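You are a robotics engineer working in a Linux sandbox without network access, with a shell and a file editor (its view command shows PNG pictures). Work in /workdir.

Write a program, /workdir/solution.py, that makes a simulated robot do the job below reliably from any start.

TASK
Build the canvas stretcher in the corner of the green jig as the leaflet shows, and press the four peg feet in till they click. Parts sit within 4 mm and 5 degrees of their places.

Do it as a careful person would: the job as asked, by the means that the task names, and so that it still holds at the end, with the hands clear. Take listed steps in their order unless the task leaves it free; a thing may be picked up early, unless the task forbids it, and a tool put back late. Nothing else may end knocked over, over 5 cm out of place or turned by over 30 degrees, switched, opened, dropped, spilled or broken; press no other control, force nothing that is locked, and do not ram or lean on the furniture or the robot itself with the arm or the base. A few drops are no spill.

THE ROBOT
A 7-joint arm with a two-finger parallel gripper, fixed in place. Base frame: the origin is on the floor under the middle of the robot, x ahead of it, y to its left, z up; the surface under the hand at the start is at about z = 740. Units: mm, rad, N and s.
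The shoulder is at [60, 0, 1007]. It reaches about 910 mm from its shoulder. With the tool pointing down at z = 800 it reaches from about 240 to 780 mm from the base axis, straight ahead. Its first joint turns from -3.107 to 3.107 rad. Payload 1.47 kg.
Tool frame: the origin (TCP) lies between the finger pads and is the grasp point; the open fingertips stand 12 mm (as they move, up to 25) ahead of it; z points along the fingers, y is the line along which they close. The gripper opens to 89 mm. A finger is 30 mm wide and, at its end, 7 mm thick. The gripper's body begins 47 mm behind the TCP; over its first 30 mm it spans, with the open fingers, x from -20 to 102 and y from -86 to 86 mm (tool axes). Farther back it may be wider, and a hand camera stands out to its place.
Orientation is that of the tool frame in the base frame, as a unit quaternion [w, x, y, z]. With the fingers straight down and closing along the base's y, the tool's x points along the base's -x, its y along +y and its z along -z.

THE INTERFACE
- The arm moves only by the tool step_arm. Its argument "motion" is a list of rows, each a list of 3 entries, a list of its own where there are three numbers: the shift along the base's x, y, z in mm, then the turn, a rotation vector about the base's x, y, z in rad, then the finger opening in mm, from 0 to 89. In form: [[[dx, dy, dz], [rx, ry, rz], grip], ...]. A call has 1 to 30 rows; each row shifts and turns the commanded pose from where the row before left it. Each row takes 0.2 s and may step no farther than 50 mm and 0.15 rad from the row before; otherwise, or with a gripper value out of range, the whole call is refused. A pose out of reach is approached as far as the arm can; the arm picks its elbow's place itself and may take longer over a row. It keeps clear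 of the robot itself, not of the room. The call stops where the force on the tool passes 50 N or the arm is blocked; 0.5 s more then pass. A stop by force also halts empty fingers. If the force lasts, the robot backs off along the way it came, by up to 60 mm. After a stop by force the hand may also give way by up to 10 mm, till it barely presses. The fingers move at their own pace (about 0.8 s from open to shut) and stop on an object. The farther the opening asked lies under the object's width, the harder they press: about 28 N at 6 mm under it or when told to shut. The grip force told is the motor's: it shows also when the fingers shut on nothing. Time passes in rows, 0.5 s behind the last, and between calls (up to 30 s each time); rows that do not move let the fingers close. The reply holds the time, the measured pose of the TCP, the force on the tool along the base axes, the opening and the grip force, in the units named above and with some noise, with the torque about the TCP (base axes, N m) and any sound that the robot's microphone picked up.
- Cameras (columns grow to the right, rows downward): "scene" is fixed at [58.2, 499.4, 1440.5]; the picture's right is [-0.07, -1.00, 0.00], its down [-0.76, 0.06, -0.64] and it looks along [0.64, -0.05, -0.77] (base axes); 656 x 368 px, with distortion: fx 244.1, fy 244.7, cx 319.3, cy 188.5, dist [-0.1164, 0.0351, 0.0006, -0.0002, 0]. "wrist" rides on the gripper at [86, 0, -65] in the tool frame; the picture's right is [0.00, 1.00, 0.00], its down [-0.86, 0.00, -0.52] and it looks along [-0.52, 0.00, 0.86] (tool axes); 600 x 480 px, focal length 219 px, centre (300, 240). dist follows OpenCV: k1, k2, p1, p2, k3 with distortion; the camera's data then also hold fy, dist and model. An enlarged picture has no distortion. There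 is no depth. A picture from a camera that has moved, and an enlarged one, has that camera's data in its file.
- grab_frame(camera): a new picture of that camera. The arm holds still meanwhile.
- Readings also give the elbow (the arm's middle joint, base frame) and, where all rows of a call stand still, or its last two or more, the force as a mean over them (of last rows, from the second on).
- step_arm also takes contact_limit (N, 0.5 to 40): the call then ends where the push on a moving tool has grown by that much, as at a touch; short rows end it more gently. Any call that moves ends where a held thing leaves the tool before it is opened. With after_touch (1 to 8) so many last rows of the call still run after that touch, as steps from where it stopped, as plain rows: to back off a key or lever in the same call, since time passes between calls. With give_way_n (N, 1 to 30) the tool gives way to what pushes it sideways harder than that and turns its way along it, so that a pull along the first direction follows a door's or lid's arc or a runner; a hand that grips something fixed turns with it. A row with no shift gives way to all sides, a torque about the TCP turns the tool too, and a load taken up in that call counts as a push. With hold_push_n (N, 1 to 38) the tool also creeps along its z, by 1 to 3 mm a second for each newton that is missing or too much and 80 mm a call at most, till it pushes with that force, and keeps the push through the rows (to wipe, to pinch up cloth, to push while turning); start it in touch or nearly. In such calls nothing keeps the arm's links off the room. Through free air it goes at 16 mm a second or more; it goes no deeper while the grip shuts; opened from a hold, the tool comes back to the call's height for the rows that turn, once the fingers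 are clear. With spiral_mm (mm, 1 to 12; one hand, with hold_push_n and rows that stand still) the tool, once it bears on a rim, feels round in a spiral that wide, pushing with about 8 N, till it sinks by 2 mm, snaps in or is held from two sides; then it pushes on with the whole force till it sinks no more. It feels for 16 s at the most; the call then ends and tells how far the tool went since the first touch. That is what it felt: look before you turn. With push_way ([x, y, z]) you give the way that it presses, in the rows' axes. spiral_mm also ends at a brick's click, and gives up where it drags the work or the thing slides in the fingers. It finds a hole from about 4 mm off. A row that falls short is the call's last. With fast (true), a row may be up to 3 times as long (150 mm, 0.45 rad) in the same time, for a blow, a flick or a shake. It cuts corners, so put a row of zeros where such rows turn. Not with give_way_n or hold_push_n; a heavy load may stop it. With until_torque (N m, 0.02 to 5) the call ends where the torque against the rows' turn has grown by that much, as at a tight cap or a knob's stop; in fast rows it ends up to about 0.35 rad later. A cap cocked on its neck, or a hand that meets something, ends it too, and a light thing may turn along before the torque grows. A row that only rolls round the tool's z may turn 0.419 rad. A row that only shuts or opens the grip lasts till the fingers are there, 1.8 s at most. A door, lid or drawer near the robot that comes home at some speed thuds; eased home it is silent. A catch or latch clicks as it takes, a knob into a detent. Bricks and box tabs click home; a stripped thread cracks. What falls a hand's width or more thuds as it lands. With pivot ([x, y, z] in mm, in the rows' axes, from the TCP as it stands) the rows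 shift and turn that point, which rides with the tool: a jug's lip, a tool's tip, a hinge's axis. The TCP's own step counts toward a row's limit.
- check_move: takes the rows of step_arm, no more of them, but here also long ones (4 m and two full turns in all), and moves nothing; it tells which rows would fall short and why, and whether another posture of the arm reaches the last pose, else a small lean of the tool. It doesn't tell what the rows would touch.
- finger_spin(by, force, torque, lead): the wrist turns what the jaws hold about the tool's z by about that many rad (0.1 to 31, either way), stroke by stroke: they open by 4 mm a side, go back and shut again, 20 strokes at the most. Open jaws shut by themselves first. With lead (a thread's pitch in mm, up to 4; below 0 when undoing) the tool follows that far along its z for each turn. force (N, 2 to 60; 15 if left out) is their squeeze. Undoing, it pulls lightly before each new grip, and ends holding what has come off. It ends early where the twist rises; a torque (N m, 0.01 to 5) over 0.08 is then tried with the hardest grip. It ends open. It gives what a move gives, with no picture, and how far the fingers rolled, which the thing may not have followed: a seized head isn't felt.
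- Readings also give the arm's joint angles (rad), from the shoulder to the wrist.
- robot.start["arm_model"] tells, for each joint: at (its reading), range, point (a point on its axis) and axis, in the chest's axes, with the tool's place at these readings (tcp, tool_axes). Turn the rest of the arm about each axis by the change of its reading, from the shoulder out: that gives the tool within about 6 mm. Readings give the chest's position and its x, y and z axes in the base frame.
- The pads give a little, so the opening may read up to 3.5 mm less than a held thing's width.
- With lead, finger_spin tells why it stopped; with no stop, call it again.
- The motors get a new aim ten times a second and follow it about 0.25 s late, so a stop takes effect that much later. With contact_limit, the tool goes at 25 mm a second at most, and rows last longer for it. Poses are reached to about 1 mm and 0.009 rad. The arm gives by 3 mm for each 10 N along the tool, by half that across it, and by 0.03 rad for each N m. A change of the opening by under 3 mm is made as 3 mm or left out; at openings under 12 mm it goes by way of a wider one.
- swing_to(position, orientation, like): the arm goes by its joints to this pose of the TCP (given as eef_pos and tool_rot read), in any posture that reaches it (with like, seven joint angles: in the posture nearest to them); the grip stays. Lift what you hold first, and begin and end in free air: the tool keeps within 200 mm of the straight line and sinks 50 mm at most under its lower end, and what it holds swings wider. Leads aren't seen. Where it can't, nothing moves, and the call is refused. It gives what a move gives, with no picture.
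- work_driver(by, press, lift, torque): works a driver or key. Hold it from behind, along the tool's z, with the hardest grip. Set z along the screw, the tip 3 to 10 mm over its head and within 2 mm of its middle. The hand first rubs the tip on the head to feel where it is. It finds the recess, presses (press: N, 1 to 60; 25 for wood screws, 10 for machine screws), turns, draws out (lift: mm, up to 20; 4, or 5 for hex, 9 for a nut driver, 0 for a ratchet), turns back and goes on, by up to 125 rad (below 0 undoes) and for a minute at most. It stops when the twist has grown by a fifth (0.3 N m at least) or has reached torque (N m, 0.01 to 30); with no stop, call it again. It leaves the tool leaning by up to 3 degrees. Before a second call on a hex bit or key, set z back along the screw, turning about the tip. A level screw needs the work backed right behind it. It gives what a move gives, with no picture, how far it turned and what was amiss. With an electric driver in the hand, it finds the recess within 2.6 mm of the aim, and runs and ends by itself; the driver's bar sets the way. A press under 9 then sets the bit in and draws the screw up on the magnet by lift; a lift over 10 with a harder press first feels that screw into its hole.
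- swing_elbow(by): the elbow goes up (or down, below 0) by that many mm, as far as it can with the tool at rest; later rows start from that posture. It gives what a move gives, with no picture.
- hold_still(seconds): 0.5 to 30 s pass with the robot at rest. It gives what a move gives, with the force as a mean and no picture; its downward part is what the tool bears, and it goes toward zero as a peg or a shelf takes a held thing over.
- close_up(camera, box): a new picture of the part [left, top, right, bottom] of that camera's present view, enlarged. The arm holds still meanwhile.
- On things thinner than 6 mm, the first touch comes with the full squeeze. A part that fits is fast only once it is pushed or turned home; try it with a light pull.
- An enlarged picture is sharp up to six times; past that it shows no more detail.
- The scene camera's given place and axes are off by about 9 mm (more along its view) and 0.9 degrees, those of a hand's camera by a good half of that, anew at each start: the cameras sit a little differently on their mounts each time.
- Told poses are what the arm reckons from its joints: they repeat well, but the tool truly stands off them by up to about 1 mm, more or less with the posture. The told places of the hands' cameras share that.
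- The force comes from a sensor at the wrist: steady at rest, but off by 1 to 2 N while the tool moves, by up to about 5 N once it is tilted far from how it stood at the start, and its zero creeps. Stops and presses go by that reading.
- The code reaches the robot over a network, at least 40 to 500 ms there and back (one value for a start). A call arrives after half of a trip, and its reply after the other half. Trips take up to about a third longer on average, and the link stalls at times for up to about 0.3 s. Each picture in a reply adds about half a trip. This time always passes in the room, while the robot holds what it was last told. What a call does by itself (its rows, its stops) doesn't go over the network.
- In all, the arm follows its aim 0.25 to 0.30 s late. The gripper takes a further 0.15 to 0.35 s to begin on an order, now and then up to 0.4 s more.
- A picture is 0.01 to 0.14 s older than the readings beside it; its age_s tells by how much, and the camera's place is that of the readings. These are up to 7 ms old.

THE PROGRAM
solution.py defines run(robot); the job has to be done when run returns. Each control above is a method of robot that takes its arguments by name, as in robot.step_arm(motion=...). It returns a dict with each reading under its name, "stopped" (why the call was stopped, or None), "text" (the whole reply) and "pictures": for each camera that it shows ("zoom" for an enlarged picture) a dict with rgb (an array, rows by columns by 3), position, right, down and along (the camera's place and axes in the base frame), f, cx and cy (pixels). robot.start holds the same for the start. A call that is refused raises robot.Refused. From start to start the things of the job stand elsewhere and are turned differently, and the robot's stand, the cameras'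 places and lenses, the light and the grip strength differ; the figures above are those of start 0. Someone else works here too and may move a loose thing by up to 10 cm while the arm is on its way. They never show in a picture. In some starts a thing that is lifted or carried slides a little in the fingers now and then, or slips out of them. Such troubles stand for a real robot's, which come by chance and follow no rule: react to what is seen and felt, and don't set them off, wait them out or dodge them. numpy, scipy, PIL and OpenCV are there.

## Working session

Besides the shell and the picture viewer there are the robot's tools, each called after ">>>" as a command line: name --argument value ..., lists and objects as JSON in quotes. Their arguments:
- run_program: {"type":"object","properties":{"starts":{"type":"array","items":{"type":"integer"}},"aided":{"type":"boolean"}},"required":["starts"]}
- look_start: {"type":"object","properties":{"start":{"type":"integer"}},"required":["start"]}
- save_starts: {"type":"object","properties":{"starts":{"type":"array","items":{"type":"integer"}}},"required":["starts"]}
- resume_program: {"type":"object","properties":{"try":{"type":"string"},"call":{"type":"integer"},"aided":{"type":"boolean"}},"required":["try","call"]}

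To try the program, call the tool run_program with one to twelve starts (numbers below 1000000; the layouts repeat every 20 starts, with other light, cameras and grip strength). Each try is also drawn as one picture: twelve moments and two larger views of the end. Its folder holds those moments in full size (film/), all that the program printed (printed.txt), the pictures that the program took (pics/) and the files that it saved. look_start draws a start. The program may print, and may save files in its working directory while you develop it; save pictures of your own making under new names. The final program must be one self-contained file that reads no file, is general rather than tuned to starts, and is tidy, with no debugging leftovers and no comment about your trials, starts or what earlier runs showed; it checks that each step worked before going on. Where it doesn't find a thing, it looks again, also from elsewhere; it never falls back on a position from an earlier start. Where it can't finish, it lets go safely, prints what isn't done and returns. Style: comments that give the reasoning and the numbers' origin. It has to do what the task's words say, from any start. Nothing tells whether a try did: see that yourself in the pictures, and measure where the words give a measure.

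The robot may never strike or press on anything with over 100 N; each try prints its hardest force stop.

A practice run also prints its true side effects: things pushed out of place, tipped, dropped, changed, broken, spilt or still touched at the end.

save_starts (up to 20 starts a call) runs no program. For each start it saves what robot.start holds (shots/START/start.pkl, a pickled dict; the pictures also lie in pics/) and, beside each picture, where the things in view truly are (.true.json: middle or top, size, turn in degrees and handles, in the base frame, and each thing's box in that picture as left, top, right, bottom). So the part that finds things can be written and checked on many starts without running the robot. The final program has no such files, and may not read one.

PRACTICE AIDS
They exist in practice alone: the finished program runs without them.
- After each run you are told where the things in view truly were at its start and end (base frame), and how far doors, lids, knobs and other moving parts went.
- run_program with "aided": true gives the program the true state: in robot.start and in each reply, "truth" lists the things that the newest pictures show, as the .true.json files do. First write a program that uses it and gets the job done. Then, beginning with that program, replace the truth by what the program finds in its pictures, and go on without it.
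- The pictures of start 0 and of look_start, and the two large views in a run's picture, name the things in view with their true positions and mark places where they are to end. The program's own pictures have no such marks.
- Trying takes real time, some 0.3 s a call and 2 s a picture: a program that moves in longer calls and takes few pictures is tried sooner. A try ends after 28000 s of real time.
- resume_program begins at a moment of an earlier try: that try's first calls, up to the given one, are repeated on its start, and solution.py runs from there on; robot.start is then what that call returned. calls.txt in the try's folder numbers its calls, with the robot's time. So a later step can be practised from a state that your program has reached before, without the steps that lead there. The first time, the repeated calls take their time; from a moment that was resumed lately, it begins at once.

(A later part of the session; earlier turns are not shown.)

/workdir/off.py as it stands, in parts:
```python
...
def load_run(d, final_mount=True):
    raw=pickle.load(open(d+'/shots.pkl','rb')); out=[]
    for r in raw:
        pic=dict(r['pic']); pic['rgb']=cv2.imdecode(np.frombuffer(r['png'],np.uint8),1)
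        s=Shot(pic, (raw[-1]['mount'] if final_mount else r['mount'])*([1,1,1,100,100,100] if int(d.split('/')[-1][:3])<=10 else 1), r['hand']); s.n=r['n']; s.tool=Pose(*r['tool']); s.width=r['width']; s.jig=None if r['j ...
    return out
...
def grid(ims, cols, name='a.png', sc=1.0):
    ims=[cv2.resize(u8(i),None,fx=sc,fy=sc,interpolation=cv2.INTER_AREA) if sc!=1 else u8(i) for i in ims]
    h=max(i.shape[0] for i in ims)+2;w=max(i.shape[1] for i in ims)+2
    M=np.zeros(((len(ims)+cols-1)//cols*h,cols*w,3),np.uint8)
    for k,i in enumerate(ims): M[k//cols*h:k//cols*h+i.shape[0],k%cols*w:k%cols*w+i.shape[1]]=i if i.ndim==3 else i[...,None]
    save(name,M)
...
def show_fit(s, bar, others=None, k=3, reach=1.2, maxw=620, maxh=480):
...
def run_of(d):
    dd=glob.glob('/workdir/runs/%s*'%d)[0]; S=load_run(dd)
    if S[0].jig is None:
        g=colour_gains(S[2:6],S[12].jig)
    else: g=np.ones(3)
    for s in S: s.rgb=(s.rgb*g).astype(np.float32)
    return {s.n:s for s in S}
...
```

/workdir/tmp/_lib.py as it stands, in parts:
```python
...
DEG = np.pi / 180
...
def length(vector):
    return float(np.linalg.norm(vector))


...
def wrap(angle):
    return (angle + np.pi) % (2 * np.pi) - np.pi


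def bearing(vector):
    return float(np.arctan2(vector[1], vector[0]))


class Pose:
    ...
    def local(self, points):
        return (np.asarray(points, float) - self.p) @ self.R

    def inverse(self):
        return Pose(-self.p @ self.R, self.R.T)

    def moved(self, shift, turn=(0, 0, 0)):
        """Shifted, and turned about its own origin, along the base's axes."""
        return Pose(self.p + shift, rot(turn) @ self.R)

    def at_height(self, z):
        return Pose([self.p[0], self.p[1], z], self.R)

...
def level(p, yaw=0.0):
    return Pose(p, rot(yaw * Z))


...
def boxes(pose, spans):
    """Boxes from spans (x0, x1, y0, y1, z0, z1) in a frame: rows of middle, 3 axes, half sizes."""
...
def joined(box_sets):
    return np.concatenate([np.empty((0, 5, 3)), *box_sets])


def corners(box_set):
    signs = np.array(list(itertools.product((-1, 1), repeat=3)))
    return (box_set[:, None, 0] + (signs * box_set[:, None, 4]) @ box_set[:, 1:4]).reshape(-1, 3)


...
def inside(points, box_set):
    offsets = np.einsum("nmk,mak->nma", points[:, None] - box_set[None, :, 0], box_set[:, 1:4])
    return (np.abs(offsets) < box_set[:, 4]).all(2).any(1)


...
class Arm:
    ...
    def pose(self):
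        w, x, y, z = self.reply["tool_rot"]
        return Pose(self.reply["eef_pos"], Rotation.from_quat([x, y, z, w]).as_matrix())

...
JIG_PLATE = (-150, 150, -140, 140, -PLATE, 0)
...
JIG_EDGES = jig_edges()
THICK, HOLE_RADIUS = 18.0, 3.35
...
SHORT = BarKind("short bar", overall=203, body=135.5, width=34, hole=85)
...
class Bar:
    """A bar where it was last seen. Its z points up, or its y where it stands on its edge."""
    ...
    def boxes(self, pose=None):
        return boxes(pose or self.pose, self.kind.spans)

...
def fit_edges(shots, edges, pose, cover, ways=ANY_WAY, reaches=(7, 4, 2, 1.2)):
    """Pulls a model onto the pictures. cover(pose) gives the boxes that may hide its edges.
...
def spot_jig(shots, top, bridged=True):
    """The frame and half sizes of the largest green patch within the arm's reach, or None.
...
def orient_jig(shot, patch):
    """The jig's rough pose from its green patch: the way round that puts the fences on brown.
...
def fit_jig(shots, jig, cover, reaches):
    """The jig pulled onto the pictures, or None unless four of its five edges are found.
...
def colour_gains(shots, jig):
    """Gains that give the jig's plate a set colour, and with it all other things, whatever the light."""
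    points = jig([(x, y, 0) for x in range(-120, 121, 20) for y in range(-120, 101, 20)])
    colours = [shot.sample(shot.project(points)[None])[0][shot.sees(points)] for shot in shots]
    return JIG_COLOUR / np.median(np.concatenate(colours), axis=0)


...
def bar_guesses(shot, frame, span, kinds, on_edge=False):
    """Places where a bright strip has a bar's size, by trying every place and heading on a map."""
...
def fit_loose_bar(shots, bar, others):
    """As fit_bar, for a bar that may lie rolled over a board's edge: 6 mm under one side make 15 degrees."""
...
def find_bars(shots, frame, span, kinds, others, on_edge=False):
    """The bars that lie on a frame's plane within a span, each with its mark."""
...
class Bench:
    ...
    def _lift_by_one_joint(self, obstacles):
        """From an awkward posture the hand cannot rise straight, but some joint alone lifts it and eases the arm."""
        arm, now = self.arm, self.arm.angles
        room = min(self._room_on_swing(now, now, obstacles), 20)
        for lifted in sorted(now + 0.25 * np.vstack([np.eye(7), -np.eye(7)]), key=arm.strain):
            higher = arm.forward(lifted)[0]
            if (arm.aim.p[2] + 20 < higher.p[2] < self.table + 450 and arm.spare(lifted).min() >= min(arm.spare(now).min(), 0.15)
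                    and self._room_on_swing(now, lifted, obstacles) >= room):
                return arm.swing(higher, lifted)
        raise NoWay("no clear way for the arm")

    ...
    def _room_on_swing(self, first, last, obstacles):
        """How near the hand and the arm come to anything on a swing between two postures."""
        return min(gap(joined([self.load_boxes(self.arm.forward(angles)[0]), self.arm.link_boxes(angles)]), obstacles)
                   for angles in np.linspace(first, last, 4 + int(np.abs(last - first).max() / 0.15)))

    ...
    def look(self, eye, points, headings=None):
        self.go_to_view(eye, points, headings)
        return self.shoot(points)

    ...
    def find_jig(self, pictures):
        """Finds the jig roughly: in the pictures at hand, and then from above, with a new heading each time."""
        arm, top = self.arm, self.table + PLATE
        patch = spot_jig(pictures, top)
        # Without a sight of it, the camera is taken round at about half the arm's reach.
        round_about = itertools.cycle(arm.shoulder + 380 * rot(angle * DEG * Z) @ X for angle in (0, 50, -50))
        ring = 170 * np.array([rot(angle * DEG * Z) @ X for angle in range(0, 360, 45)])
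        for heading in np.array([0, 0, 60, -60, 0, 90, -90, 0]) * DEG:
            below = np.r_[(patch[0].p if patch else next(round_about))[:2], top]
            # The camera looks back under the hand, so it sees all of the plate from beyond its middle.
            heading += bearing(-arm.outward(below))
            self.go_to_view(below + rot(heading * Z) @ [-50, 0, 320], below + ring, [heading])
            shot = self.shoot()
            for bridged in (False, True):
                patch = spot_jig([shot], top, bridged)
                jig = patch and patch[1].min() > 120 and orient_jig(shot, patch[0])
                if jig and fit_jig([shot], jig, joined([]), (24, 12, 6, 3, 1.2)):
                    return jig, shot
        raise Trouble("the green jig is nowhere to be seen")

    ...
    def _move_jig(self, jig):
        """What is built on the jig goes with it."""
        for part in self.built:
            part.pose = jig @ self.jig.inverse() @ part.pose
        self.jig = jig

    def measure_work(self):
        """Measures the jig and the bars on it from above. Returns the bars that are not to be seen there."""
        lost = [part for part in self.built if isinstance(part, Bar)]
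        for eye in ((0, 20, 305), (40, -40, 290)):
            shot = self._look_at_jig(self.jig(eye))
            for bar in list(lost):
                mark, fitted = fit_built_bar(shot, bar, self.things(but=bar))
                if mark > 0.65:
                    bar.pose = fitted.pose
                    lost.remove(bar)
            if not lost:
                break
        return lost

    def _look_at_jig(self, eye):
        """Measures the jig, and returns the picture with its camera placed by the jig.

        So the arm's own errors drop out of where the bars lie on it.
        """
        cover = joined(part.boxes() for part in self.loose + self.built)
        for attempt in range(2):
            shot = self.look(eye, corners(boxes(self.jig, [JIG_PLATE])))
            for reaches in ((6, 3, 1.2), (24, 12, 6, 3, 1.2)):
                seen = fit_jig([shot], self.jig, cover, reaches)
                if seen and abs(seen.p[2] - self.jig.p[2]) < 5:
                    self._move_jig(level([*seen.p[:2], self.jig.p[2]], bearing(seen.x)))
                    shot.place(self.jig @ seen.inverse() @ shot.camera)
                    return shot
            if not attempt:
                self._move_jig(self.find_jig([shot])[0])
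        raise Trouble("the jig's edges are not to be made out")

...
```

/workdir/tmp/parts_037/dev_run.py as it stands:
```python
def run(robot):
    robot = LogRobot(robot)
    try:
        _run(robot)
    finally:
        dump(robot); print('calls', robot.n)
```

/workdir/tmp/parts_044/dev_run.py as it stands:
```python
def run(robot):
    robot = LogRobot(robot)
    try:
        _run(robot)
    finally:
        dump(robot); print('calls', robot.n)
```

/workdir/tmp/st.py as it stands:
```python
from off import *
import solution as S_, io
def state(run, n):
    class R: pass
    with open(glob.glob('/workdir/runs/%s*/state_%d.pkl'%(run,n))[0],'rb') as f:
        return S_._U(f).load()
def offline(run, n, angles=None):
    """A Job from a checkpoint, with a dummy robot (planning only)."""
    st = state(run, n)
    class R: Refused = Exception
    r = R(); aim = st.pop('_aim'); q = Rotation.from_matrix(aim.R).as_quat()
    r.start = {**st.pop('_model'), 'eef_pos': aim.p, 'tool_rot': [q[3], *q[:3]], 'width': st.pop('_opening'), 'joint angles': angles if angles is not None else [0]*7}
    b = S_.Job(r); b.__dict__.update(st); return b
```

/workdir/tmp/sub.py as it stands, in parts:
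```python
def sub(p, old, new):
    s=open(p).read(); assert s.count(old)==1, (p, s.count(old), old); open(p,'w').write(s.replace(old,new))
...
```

View /workdir/tmp/a.png

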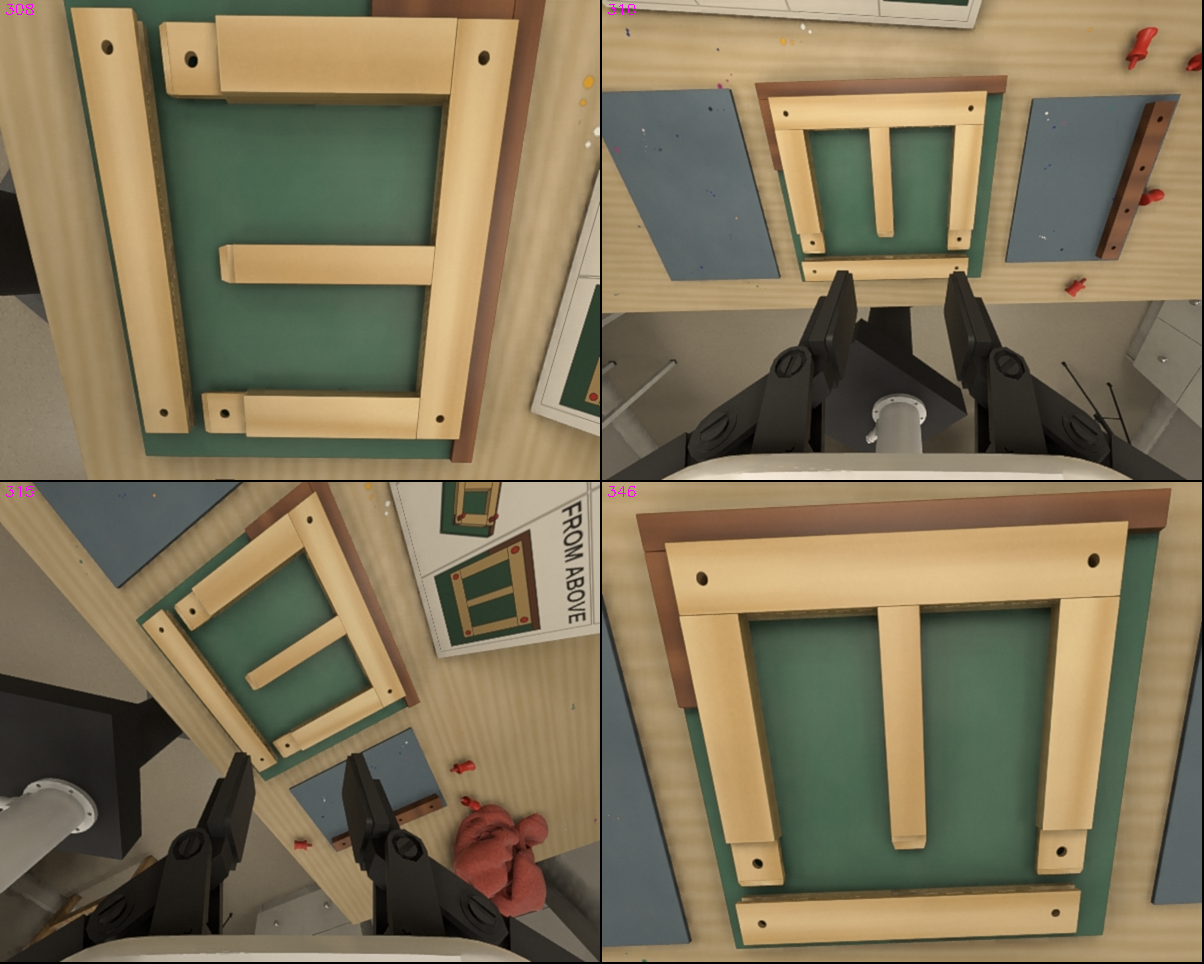

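```bash
cd /workdir && cat > tmp/e2.py <<'EOF'
from sub import *
sub(B, '''                if jig and fit_jig([shot], jig, joined([]), (24, 12, 6, 3, 1.2)):
                    return jig, shot
''', '''                built = (part.boxes(jig @ self.jig.inverse() @ part.pose) for part in self.built)
                if jig and fit_jig([shot], jig, joined(built), (24, 12, 6, 3, 1.2)):
                    return jig, shot
''')
sub(B, '''        cover = joined(part.boxes() for part in self.loose + self.built)
        for attempt in range(2):
            shot = self.look(eye, corners(boxes(self.jig, [JIG_PLATE])))
            for reaches in''', '''        for attempt in range(3):
            # From the front the jig fits the picture best, but the first try spares the hand that turn.
            shot = self.look(self.jig(eye), corners(boxes(self.jig, [JIG_PLATE])), attempt and [bearing(-self.jig.y)] or None)
            cover = joined(part.boxes() for part in self.loose + self.built)
            for reaches in''')
sub(B, '''            if not attempt:
                self._move_jig(self.find_jig([shot])[0])
''', '''            if attempt == 1:
                self._move_jig(self.find_jig([shot])[0])
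''')
sub(B, '''            shot = self._look_at_jig(self.jig(eye))
''', '''            shot = self._look_at_jig(eye)
''')
sub(B, '''            shot = self.look(self.jig(eye), corners(boxes(self.jig, [JIG_PLATE])), attempt and [bearing(-self.jig.y)] or None)
''', '''            headings = [bearing(-self.jig.y)] if attempt else None
            shot = self.look(self.jig(eye), corners(boxes(self.jig, [JIG_PLATE])), headings)
''')
sub(B, '''            if (arm.aim.p[2] + 20 < higher.p[2] < self.table + 450 and arm.spare(lifted).min() >= min(arm.spare(now).min(), 0.15)
                    and self._room_on_swing(now, lifted, obstacles) >= room):
''', '''            if (arm.aim.p[2] + 20 < higher.p[2] < self.table + 450 and arm.spare(lifted).min() >= spare
                    and self._room_on_swing(now, lifted, obstacles) >= room):
''')
sub(B, '''        room = min(self._room_on_swing(now, now, obstacles), 20)
''', '''        # It need not have more room, to things or to the joints' stops, than it starts with.
        room, spare = min(self._room_on_swing(now, now, obstacles), 20), min(arm.spare(now).min(), 0.15)
''')
EOF
cd tmp && python3 e2.py && cd .. && ./build.sh parts/dev_log.py parts/dev_run.py
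cat > tmp/fj4.py <<'EOF'
from st import *
b=offline('044_start68',347); by={s.n:s for s in load_run(glob.glob('/workdir/runs/044_start68')[0])}
g=colour_gains([by[n] for n in (13,15,17,19)],b.jig)
for n in (310,313,315,317,319,321,323,325):
    shot=by[n]; out=[]
    for bridged in (False,True):
        patch=spot_jig([shot],760,bridged); jig=patch and patch[1].min()>120 and orient_jig(shot,patch[0])
        if jig:
            built=joined(p.boxes(jig@b.jig.inverse()@p.pose) for p in b.built)
            seen,sh=fit_edges([shot],JIG_EDGES,jig,lambda _:built,reaches=(24,12,6,3,1.2))
            out.append('d%.0f/%.0f %s %s'%(length(jig.p-b.jig.p),length(seen.p-b.jig.p),{int(k):round(v,2) for k,v in sh.items()},bool(fit_jig([shot],jig,built,(24,12,6,3,1.2)))))
        else: out.append('none %s'%(patch and patch[1].round()))
    print(n,out)
EOF
./py tmp/fj4.py; grep -n "close_up" runs/044_start65/log.txt | sed -n 9,16p;  grep -n "## survey" runs/044_start65/log.txt | cut -c1-30
```

```text
310 ['none None', 'none [108. 125.]']
313 ['none None', 'none [108. 126.]']
315 ['none None', 'd6/1 {0: 0.09, 1: 1.0, 2: 1.0, 3: 1.0, 4: 1.0} False']
317 ['none None', 'none [128. 129.]']
319 ['none None', 'none [121. 129.]']
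321 ['none None', 'none [ 89. 147.]']
323 ['none None', 'd24/1 {0: 1.0, 1: 1.0, 2: 1.0, 3: 1.0} True']
325 ['none None', 'none [116. 129.]']
35:39 close_up {'camera': 'wrist', 'box': [180, 0, 592, 329]}
37:41 close_up {'camera': 'wrist', 'box': [72, 33, 473, 354]}
39:43 close_up {'camera': 'wrist', 'box': [39, 0, 470, 344]}
41:46 close_up {'camera': 'wrist', 'box': [172, 0, 588, 332]}
43:48 close_up {'camera': 'wrist', 'box': [0, 0, 424, 339]}
45:50 close_up {'camera': 'wrist', 'box': [108, 13, 549, 366]}
48:52 close_up {'camera': 'wrist', 'box': [128, 14, 458, 278]}
54:55 close_up {'camera': 'wrist', 'box': [24, 1, 353, 264]}
46:## survey peg f[269.7, -55.
192:## survey peg f[272.5, -53
```

```bash
cd /workdir && ./py tmp/v.py 044_start65 2 39 41 160 163 >/dev/null; cat parts/4_wood.py
```

```text
# ----- bars

def bar_guesses(shot, frame, span, kinds, on_edge=False):
    """Places where a bright strip has a bar's size, by trying every place and heading on a map."""
    cell = 2.0
    plan = Plan(shot, frame, span, cell)
    tint = tints(plan.rgb, 0.7)
    bright = cv2.GaussianBlur(np.log(np.maximum(plan.rgb @ WOOD_EDGE, 0) + 25).astype(np.float32), (0, 0), 0.6)
    layers = np.dstack([bright, plan.seen, is_wood(tint) | ~plan.seen]).astype(np.float32)
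    side = int(length(bright.shape))
    found = {kind: [] for kind in kinds}
    for angle in np.arange(0, 180, 2.5):
        turn = cv2.getRotationMatrix2D((bright.shape[1] / 2, bright.shape[0] / 2), angle, 1)
        turn[:, 2] += (side - np.array(bright.shape[::-1])) / 2
        turned, seen, wood = cv2.split(cv2.warpAffine(layers, turn, (side, side)))
        seen = cv2.erode(seen, np.ones((3, 3), np.uint8)) > 0.99
        rise = [(np.roll(turned, -1, axis) - np.roll(turned, 1, axis)) * seen for axis in (0, 1)]
        for kind in kinds:
            half, body = round(kind.half / cell), round(kind.half_body / cell)
            across = round((THICK if on_edge else kind.width) / 2 / cell)
            sides = [np.roll(edge_score(way * rise[0], (2 * body + 1, 1), (3, 1)), way * across, 0) for way in (-1, 1)]
            ends = [np.roll(edge_score(way * rise[1], (1, 2 * across - 3), (1, 5)), way * half, 1) for way in (-1, 1)]
            # The weaker of two opposite edges counts twice, since a lone edge may be anything's.
            score = sum(sides) + np.minimum(*sides) + 0.6 * (sum(ends) + np.minimum(*ends))
            score *= cv2.blur(wood, (2 * body + 1, across)) ** 3
            rows, columns = np.nonzero((score > 0.12) & (score == cv2.dilate(score, np.ones((9, 15)))))
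            cells = np.column_stack([columns, rows, np.ones(len(rows))]) @ cv2.invertAffineTransform(turn).T
            found[kind] += [(value, level(place, bearing(frame.x) + angle * DEG))
                            for value, place in zip(score[rows, columns], plan.place(cells))]
    return found


def edge_score(rise, extent, slack):
    """The mean rise of brightness along an edge, clipped so that no short, strong edge can stand in for it.

    The slack lets a bar lie a little higher, lower or rolled, which changes its size on the map.
    """
    return cv2.dilate(cv2.blur(rise.clip(-0.05, 0.15), extent), np.ones(slack))


def is_wood(tint):
    """Pale wood, be it a bar's or the table's, under any of the lights."""
    red, blue = tint[..., 0], tint[..., 1]
    return (red > -0.1) & (red < 0.5) & (blue < -0.05) & (blue > -0.8) & (tint[..., 2] > np.log(45))


def fit_bar(shots, bar, others, ways=ANY_WAY, reaches=(7, 4, 2, 1.2), jointed=False):
    """A bar pulled onto the pictures, and a mark from 0 to 1 for how well both sides and both ends fit.

    The worst of the four makes half of the mark, so a fit that lacks one of them stays under 0.4.
    """
    # Where another bar lies flush against this one, there is no edge to be seen.
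    edges = bar.edges.only(~inside(bar.pose(bar.edges.points + 2 * bar.edges.out) - 2 * bar.up, others))
    pose, shares = fit_edges(shots, edges, bar.pose, lambda pose: joined([bar.boxes(pose)[:1], others]), ways, reaches)
    # An end is borne out by its edge or by its hole. What is out of sight counts half, unless it is in a joint.
    unseen_end = 1.0 if jointed else 0.5
    marks = [shares.get(side, 0.5) for side in (0, 1)]
    marks += [max((shares[group] for group in end if group in shares), default=unseen_end) for end in ((2, 4), (3, 5))]
    return float(np.mean(marks) + min(marks)) / 2 * (len(shares) >= 3 - jointed), Bar(bar.kind, pose, bar.on_edge)


def fit_loose_bar(shots, bar, others):
    """As fit_bar, for a bar that may lie rolled over a board's edge: 6 mm under one side make 15 degrees."""
    best = fit_bar(shots, bar, others)
    middle = best[1].pose.p if best[0] > 0.3 else bar.pose.p
    for roll in (-15, 15, 0) * (0.25 < best[0] < 0.85):
        rolled = Pose(middle, along_axis(middle, best[1].pose.x).R @ rot((roll + 90 * bar.on_edge) * DEG * X))
        trial = fit_bar(shots, Bar(bar.kind, rolled, bar.on_edge), others, reaches=(3, 2, 1.2))
        best = trial if trial[0] > best[0] else best
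    return best


def fit_built_bar(shot, bar, others):
    """As fit_bar, for a bar that lies flat on the jig; one that has been shoved is sought a little farther."""
    best = fit_bar([shot], bar, others, LEVEL_WAYS, (4, 2, 1.2), jointed=True)
    for reach in (8, 16, 28):
        if best[0] < 0.8:
            wider = fit_bar([shot], bar, others, LEVEL_WAYS, (reach, reach / 2, 4, 2, 1.2), jointed=True)
            best = wider if wider[0] > best[0] + 0.1 else best
    return best


def fit_hole(shot, middle, others):
    """The share of a hole's rim that was found in a level face, and its middle, from where it is expected."""
    edges = Edges(rim(np.zeros(3), HOLE_RADIUS, 0))
    pose, shares = fit_edges([shot], edges, Pose(middle), lambda _: others, ANY_WAY[:2], (4, 2.5, 1.5, 0.8))
    return shares.get(0, 0.0), pose.p


def fit_held_bar(shot, bar):
    """As fit_bar, for a bar between the pads: it may have slid and tipped, but only in their plane."""
    across = bar.pose.z if bar.on_edge else bar.pose.y
    best = (0.0, bar)
    for slid, tipped in sorted(itertools.product((0, 10, -10, 20, -20, 32, -32), (0, 7, -7)), key=length):
        if best[0] < 0.8:
            guess = Bar(bar.kind, bar.pose.moved(slid * bar.pose.x, tipped * DEG * across), bar.on_edge)
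            mark, fitted = fit_bar([shot], guess, joined([]))
            shift, turn = fitted.pose.p - bar.pose.p, turn_between(bar.pose.R, fitted.pose.R)
            if mark > best[0] + 0.05 and abs(shift @ across) < 3 and length(np.cross(turn, across)) < 5 * DEG:
                pose = bar.pose.moved(shift - (shift @ across) * across, (turn @ across) * across)
                best = mark, Bar(bar.kind, pose, bar.on_edge)
    return best


def find_bars(shots, frame, span, kinds, others, on_edge=False):
    """The bars that lie on a frame's plane within a span, each with its mark."""
    found = []
    height = max(kind.width for kind in kinds) if on_edge else THICK
    guesses = [bar_guesses(shot, frame.moved(height * Z), span, kinds, on_edge) for shot in shots]
    for kind in kinds:
        tried = []
        for _, pose in sorted((guess for of_shot in guesses for guess in of_shot[kind]), key=lambda guess: -guess[0]):
            pose = pose.moved(-height / 2 * Z, on_edge * np.pi / 2 * pose.x)
            new = all(length(pose.p - other) > 12 for other in tried)
            if new and len(tried) < 7 and not inside(pose.p[None], others)[0]:
                tried.append(pose.p)
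                found.append(fit_loose_bar(shots, Bar(kind, pose, on_edge), others))
    return found


def mortise_evidence(shot, bar, others):
    """What a picture says of the side, along its y, on which a long bar has the mortise for the brace.

    Above 0 speaks for +y. The mortise is a slot 25 mm wide that is darker than the wood beside it,
    or much brighter where a lamp shines in; a plain side speaks a little for the other one.
    """
    side = np.sign((shot.eye - bar.pose.p) @ bar.pose.y)
    within, beside = (-8, -4, 0, 4, 8), (-26, -22, -18, 18, 22, 26)
    points = bar.pose([(side * x, side * LONG.width / 2, z) for x in within + beside for z in (0, 1.2, 2.3)])
    too_steep = unit(shot.eye - bar.pose.p) @ bar.pose.y * side < 0.25
    if too_steep or not shot.sees(points).all() or blocked(shot.eye, points, others).any():
        return 0.0
    red = shot.sample(shot.project(points)[None])[0, :, 0] + 1
    ratio = 2 * np.median(red[:15]) / (np.median(red[15:24]) + np.median(red[24:]))
    return float(side * np.clip(max(0.97 - ratio, ratio - 1.25), -0.08, 0.2))
```

View /workdir/tmp/a.png

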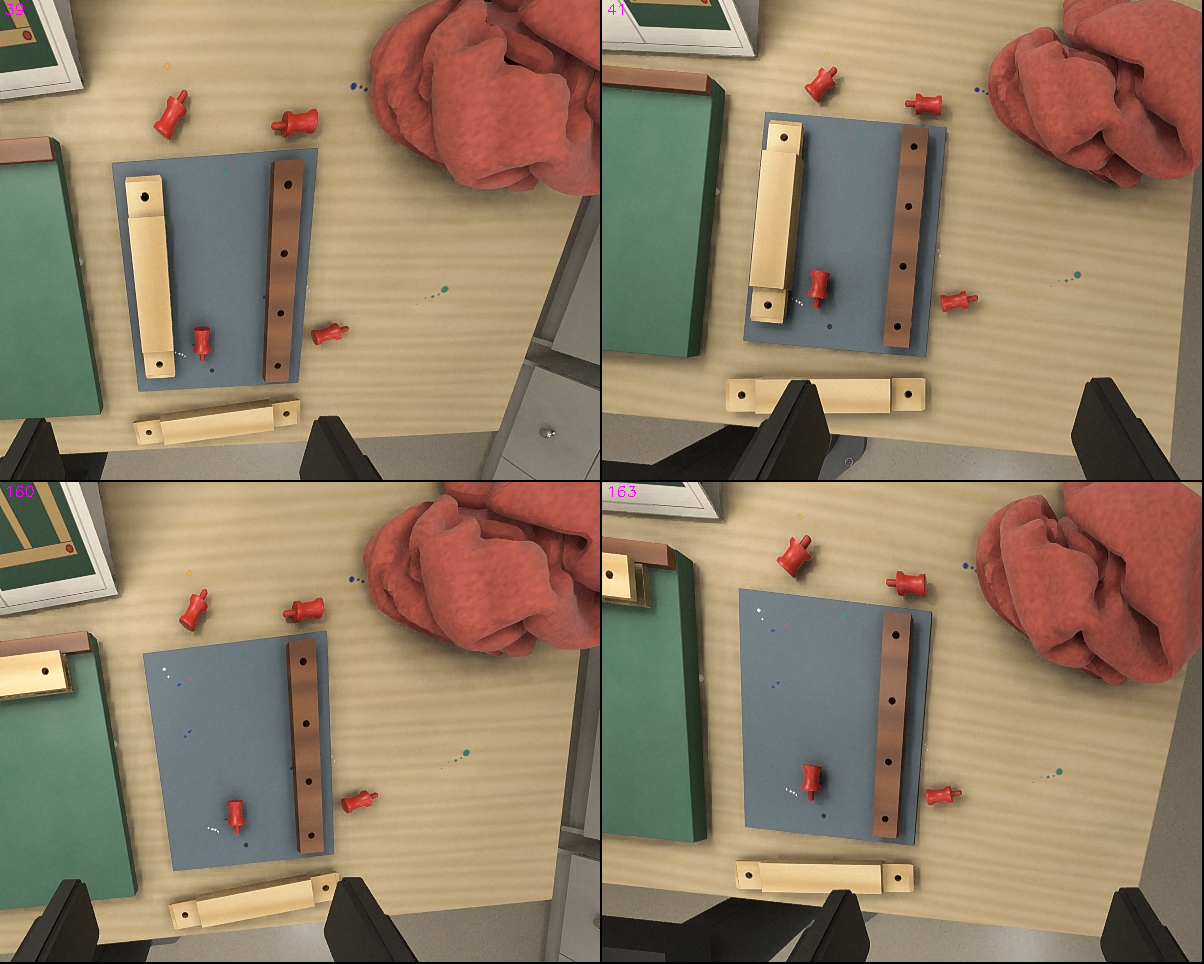

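```bash
cd /workdir && cat > tmp/fb5.py <<'EOF'
from st import *
b=offline('044_start65',155); by=run_of('044_start65')
table=b.jig.at_height(b.table); fixed=joined([boxes(b.jig,[JIG_PLATE]),b.rack,b.leaflet])
for ns in ((39,41),(160,163)):
    shots=[by[n] for n in ns]
    for s in shots:
        g=bar_guesses(s,table.moved((3+THICK)*Z),(60,660,-280,280),[SHORT])
        print(s.n,[(round(float(v),2),b.jig.local(p.p)[:2].round().tolist()) for v,p in sorted(g[SHORT],key=lambda x:-x[0])[:8]])
    for m,bar in find_bars(shots,table.moved(3*Z),(60,660,-280,280),[SHORT],fixed): print('  %.2f'%m,b.jig.local(bar.pose.p).round(1),round(wrap(bearing(bar.pose.x)-bearing(b.jig.x))/DEG), bar.pose.z.round(2))
bar=Bar(SHORT,b.jig@level([285.2,-163.5,-10.1],6*DEG),False)
print(fit_edges([by[39],by[41]],bar.edges,bar.pose,lambda p:bar.boxes(p)[:1])[1])
grid([show_fit(by[n],bar,reach=3) for n in (39,41,160,163)],2)
EOF
./py tmp/fb5.py
```

```text
39 [(0.72, [224.0, 2.0]), (0.72, [224.0, 4.0]), (0.72, [224.0, 6.0]), (0.72, [224.0, 8.0]), (0.72, [224.0, 10.0]), (0.72, [222.0, 2.0]), (0.72, [222.0, 4.0]), (0.72, [222.0, 6.0])]
41 [(0.71, [220.0, 6.0]), (0.71, [220.0, 8.0]), (0.71, [218.0, 8.0]), (0.69, [220.0, 2.0]), (0.61, [222.0, 10.0]), (0.6, [352.0, -8.0]), (0.56, [221.0, 4.0]), (0.54, [352.0, -10.0])]
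  1.00 [223.1   4.5  -1.6] 90 [-0.02  0.02  1.  ]
  0.53 [222.9 -29.3  -3.4] 90 [-0.1  0.   1. ]
  0.20 [175.6  69.   -7.9] 90 [ 0.   -0.41  0.91]
  0.35 [223.   40.1  -2.4] 90 [0.08 0.02 1.  ]
  0.21 [175.5 -51.2  -9. ] 90 [-0.02 -0.43  0.9 ]
  0.31 [ 251.5 -166.3  -10.6] 6 [-0.03  0.08  1.  ]
  0.17 [175.6  46.2  -8. ] 90 [-0.   -0.41  0.91]
160 [(0.58, [352.0, -10.0]), (0.58, [352.0, -8.0]), (0.54, [352.0, 12.0]), (0.53, [177.0, 58.0]), (0.53, [176.0, 60.0]), (0.51, [178.0, -40.0]), (0.51, [178.0, -40.0]), (0.51, [178.0, -38.0])]
163 [(0.59, [352.0, -10.0]), (0.59, [352.0, -8.0]), (0.55, [352.0, 12.0]), (0.55, [352.0, 14.0]), (0.53, [184.0, 60.0]), (0.52, [183.0, 58.0]), (0.52, [352.0, -10.0]), (0.51, [185.0, 62.0])]
  0.16 [174.7  59.9 -12.1] 90 [ 0.   -0.36  0.93]
  0.23 [175.  -51.3 -12.3] 90 [-0.   -0.36  0.93]
  0.16 [176.    0.5 -17.4] 90 [-0.   -0.1   0.99]
  0.95 [ 285.2 -163.5  -10.1] 6 [-0.01  0.02  1.  ]
  0.16 [176.   17.4 -17.5] 90 [ 0.  -0.1  1. ]
  0.15 [175.1 -92.8 -12.2] 90 [ 0.   -0.37  0.93]
  0.16 [176.2 -24.5 -17.7] 90 [-0.   -0.09  1.  ]
{np.int64(0): 1.0, np.int64(1): 1.0, np.int64(2): 0.9583333333333334, np.int64(3): 0.9523809523809523, np.int64(4): 1.0, np.int64(5): 1.0}
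```

```bash
cd /workdir && cat > tmp/e3.py <<'EOF'
from sub import *
sub(W, '''    found = []
    height = max(kind.width for kind in kinds) if on_edge else THICK
''', '''    found, taken = [], others
    height = max(kind.width for kind in kinds) if on_edge else THICK
''')
sub(W, '''            if new and len(tried) < 7 and not inside(pose.p[None], others)[0]:
                tried.append(pose.p)
                found.append(fit_loose_bar(shots, Bar(kind, pose, on_edge), others))
''', '''            if new and len(tried) < 12 and not inside(pose.p[None], taken)[0]:
                tried.append(pose.p)
                mark, bar = fit_loose_bar(shots, Bar(kind, pose, on_edge), others)
                found.append((mark, bar))
                if mark > 0.9:      # beyond doubt, so no tries need be spent on other guesses within it
                    taken = joined([taken, bar.boxes()])
''')
EOF
cd tmp && python3 e3.py && cd .. && ./build.sh parts/dev_log.py parts/dev_run.py && time ./py tmp/fb5.py | grep -v "^[0-9]" | sort -r | head -8; ./resume.sh 044_start63 709 'b.ready=True
while b.next_step(): pass
print(b.undone())'
```

```text
{np.int64(0): 1.0, np.int64(1): 1.0, np.int64(2): 0.9583333333333334, np.int64(3): 0.9523809523809523, np.int64(4): 1.0, np.int64(5): 1.0}
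  1.00 [223.1   4.5  -1.6] 90 [-0.02  0.02  1.  ]
  1.00 [ 285.3 -162.7   -8.5] 6 [-0.02  0.01  1.  ]
  0.95 [ 285.2 -163.5  -10.1] 6 [-0.01  0.02  1.  ]
  0.33 [ 252.3 -125.2  -13.5] 7 [-0.32  0.03  0.95]
  0.31 [ 251.5 -166.3  -10.6] 6 [-0.03  0.08  1.  ]
  0.23 [175.  -51.3 -12.3] 90 [-0.   -0.36  0.93]
  0.22 [156.5 155.3 -20.9] -3 [0.08 0.11 0.99]
real	0m9.006s
user	0m9.898s
sys	0m0.735s
```

>>> resume_program --try "044_start63" --call 709

```text
start 63: the program ran to its end; ended at 1165 s after 20 calls; force stops 0; side effects: none; picture: runs/045_start63/film.png
truly, at the start (base frame, mm): long bar middle [27.0, 686.0, 755.0], turned -136.0 degrees; long bar middle [119.0, 597.0, 755.0], turned -136.0 degrees; cross brace middle [57.0, 626.0, 755.0], turned -136.0 degrees; short bar middle [419.0, 284.0, 755.0], turned 40.0 degrees; short bar middle [482.0, 228.0, 755.0], turned -135.0 degrees; peg foot middle [520.0, 71.0, 749.0], turned 78.0 degrees; peg foot middle [332.0, 172.0, 749.0], turned 139.0 degrees; peg foot middle [660.0, 229.0, 749.0], turned 164.0 degrees; peg foot middle [639.0, 184.0, 749.0], turned 153.0 degrees; corner jig middle [279.0, 435.0, 754.0], turned -45.0 degrees; long bar board middle [72.0, 640.0, 743.0], turned -46.0 degrees
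truly, at the end (base frame, mm): long bar middle [231.0, 392.0, 769.0], turned 135.0 degrees; long bar middle [350.0, 512.0, 769.0], turned -45.0 degrees; cross brace middle [291.0, 452.0, 769.0], turned 45.0 degrees; short bar middle [213.0, 530.0, 769.0], turned 45.0 degrees; short bar middle [368.0, 375.0, 769.0], turned -135.0 degrees; peg foot middle [428.0, 434.0, 785.0], turned -44.0 degrees; peg foot middle [272.0, 590.0, 785.0], turned 164.0 degrees; peg foot middle [153.0, 470.0, 785.0], turned 137.0 degrees; peg foot middle [309.0, 315.0, 785.0], turned 13.0 degrees; corner jig middle [280.0, 435.0, 754.0], turned -45.0 degrees; stretcher leaflet middle [563.0, 574.0, 873.0], turned -53.0 degrees; short bar board middle [484.0, 230.0, 749.0], turned -45.0 degrees; long bar board middle [72.0, 640.0, 743.0], turned -46.0 degrees
[]
```

```bash
cd /workdir && ./build.sh parts/dev_log.py parts/dev_run.py && rm -rf tmp/parts_046 && cp -r parts tmp/parts_046 && awk 'length>120' parts/[1-9]_*.py; df -h /workdir | tail -1
```

```text
/dev/vda        252G  7.2G   75G   9% /
```

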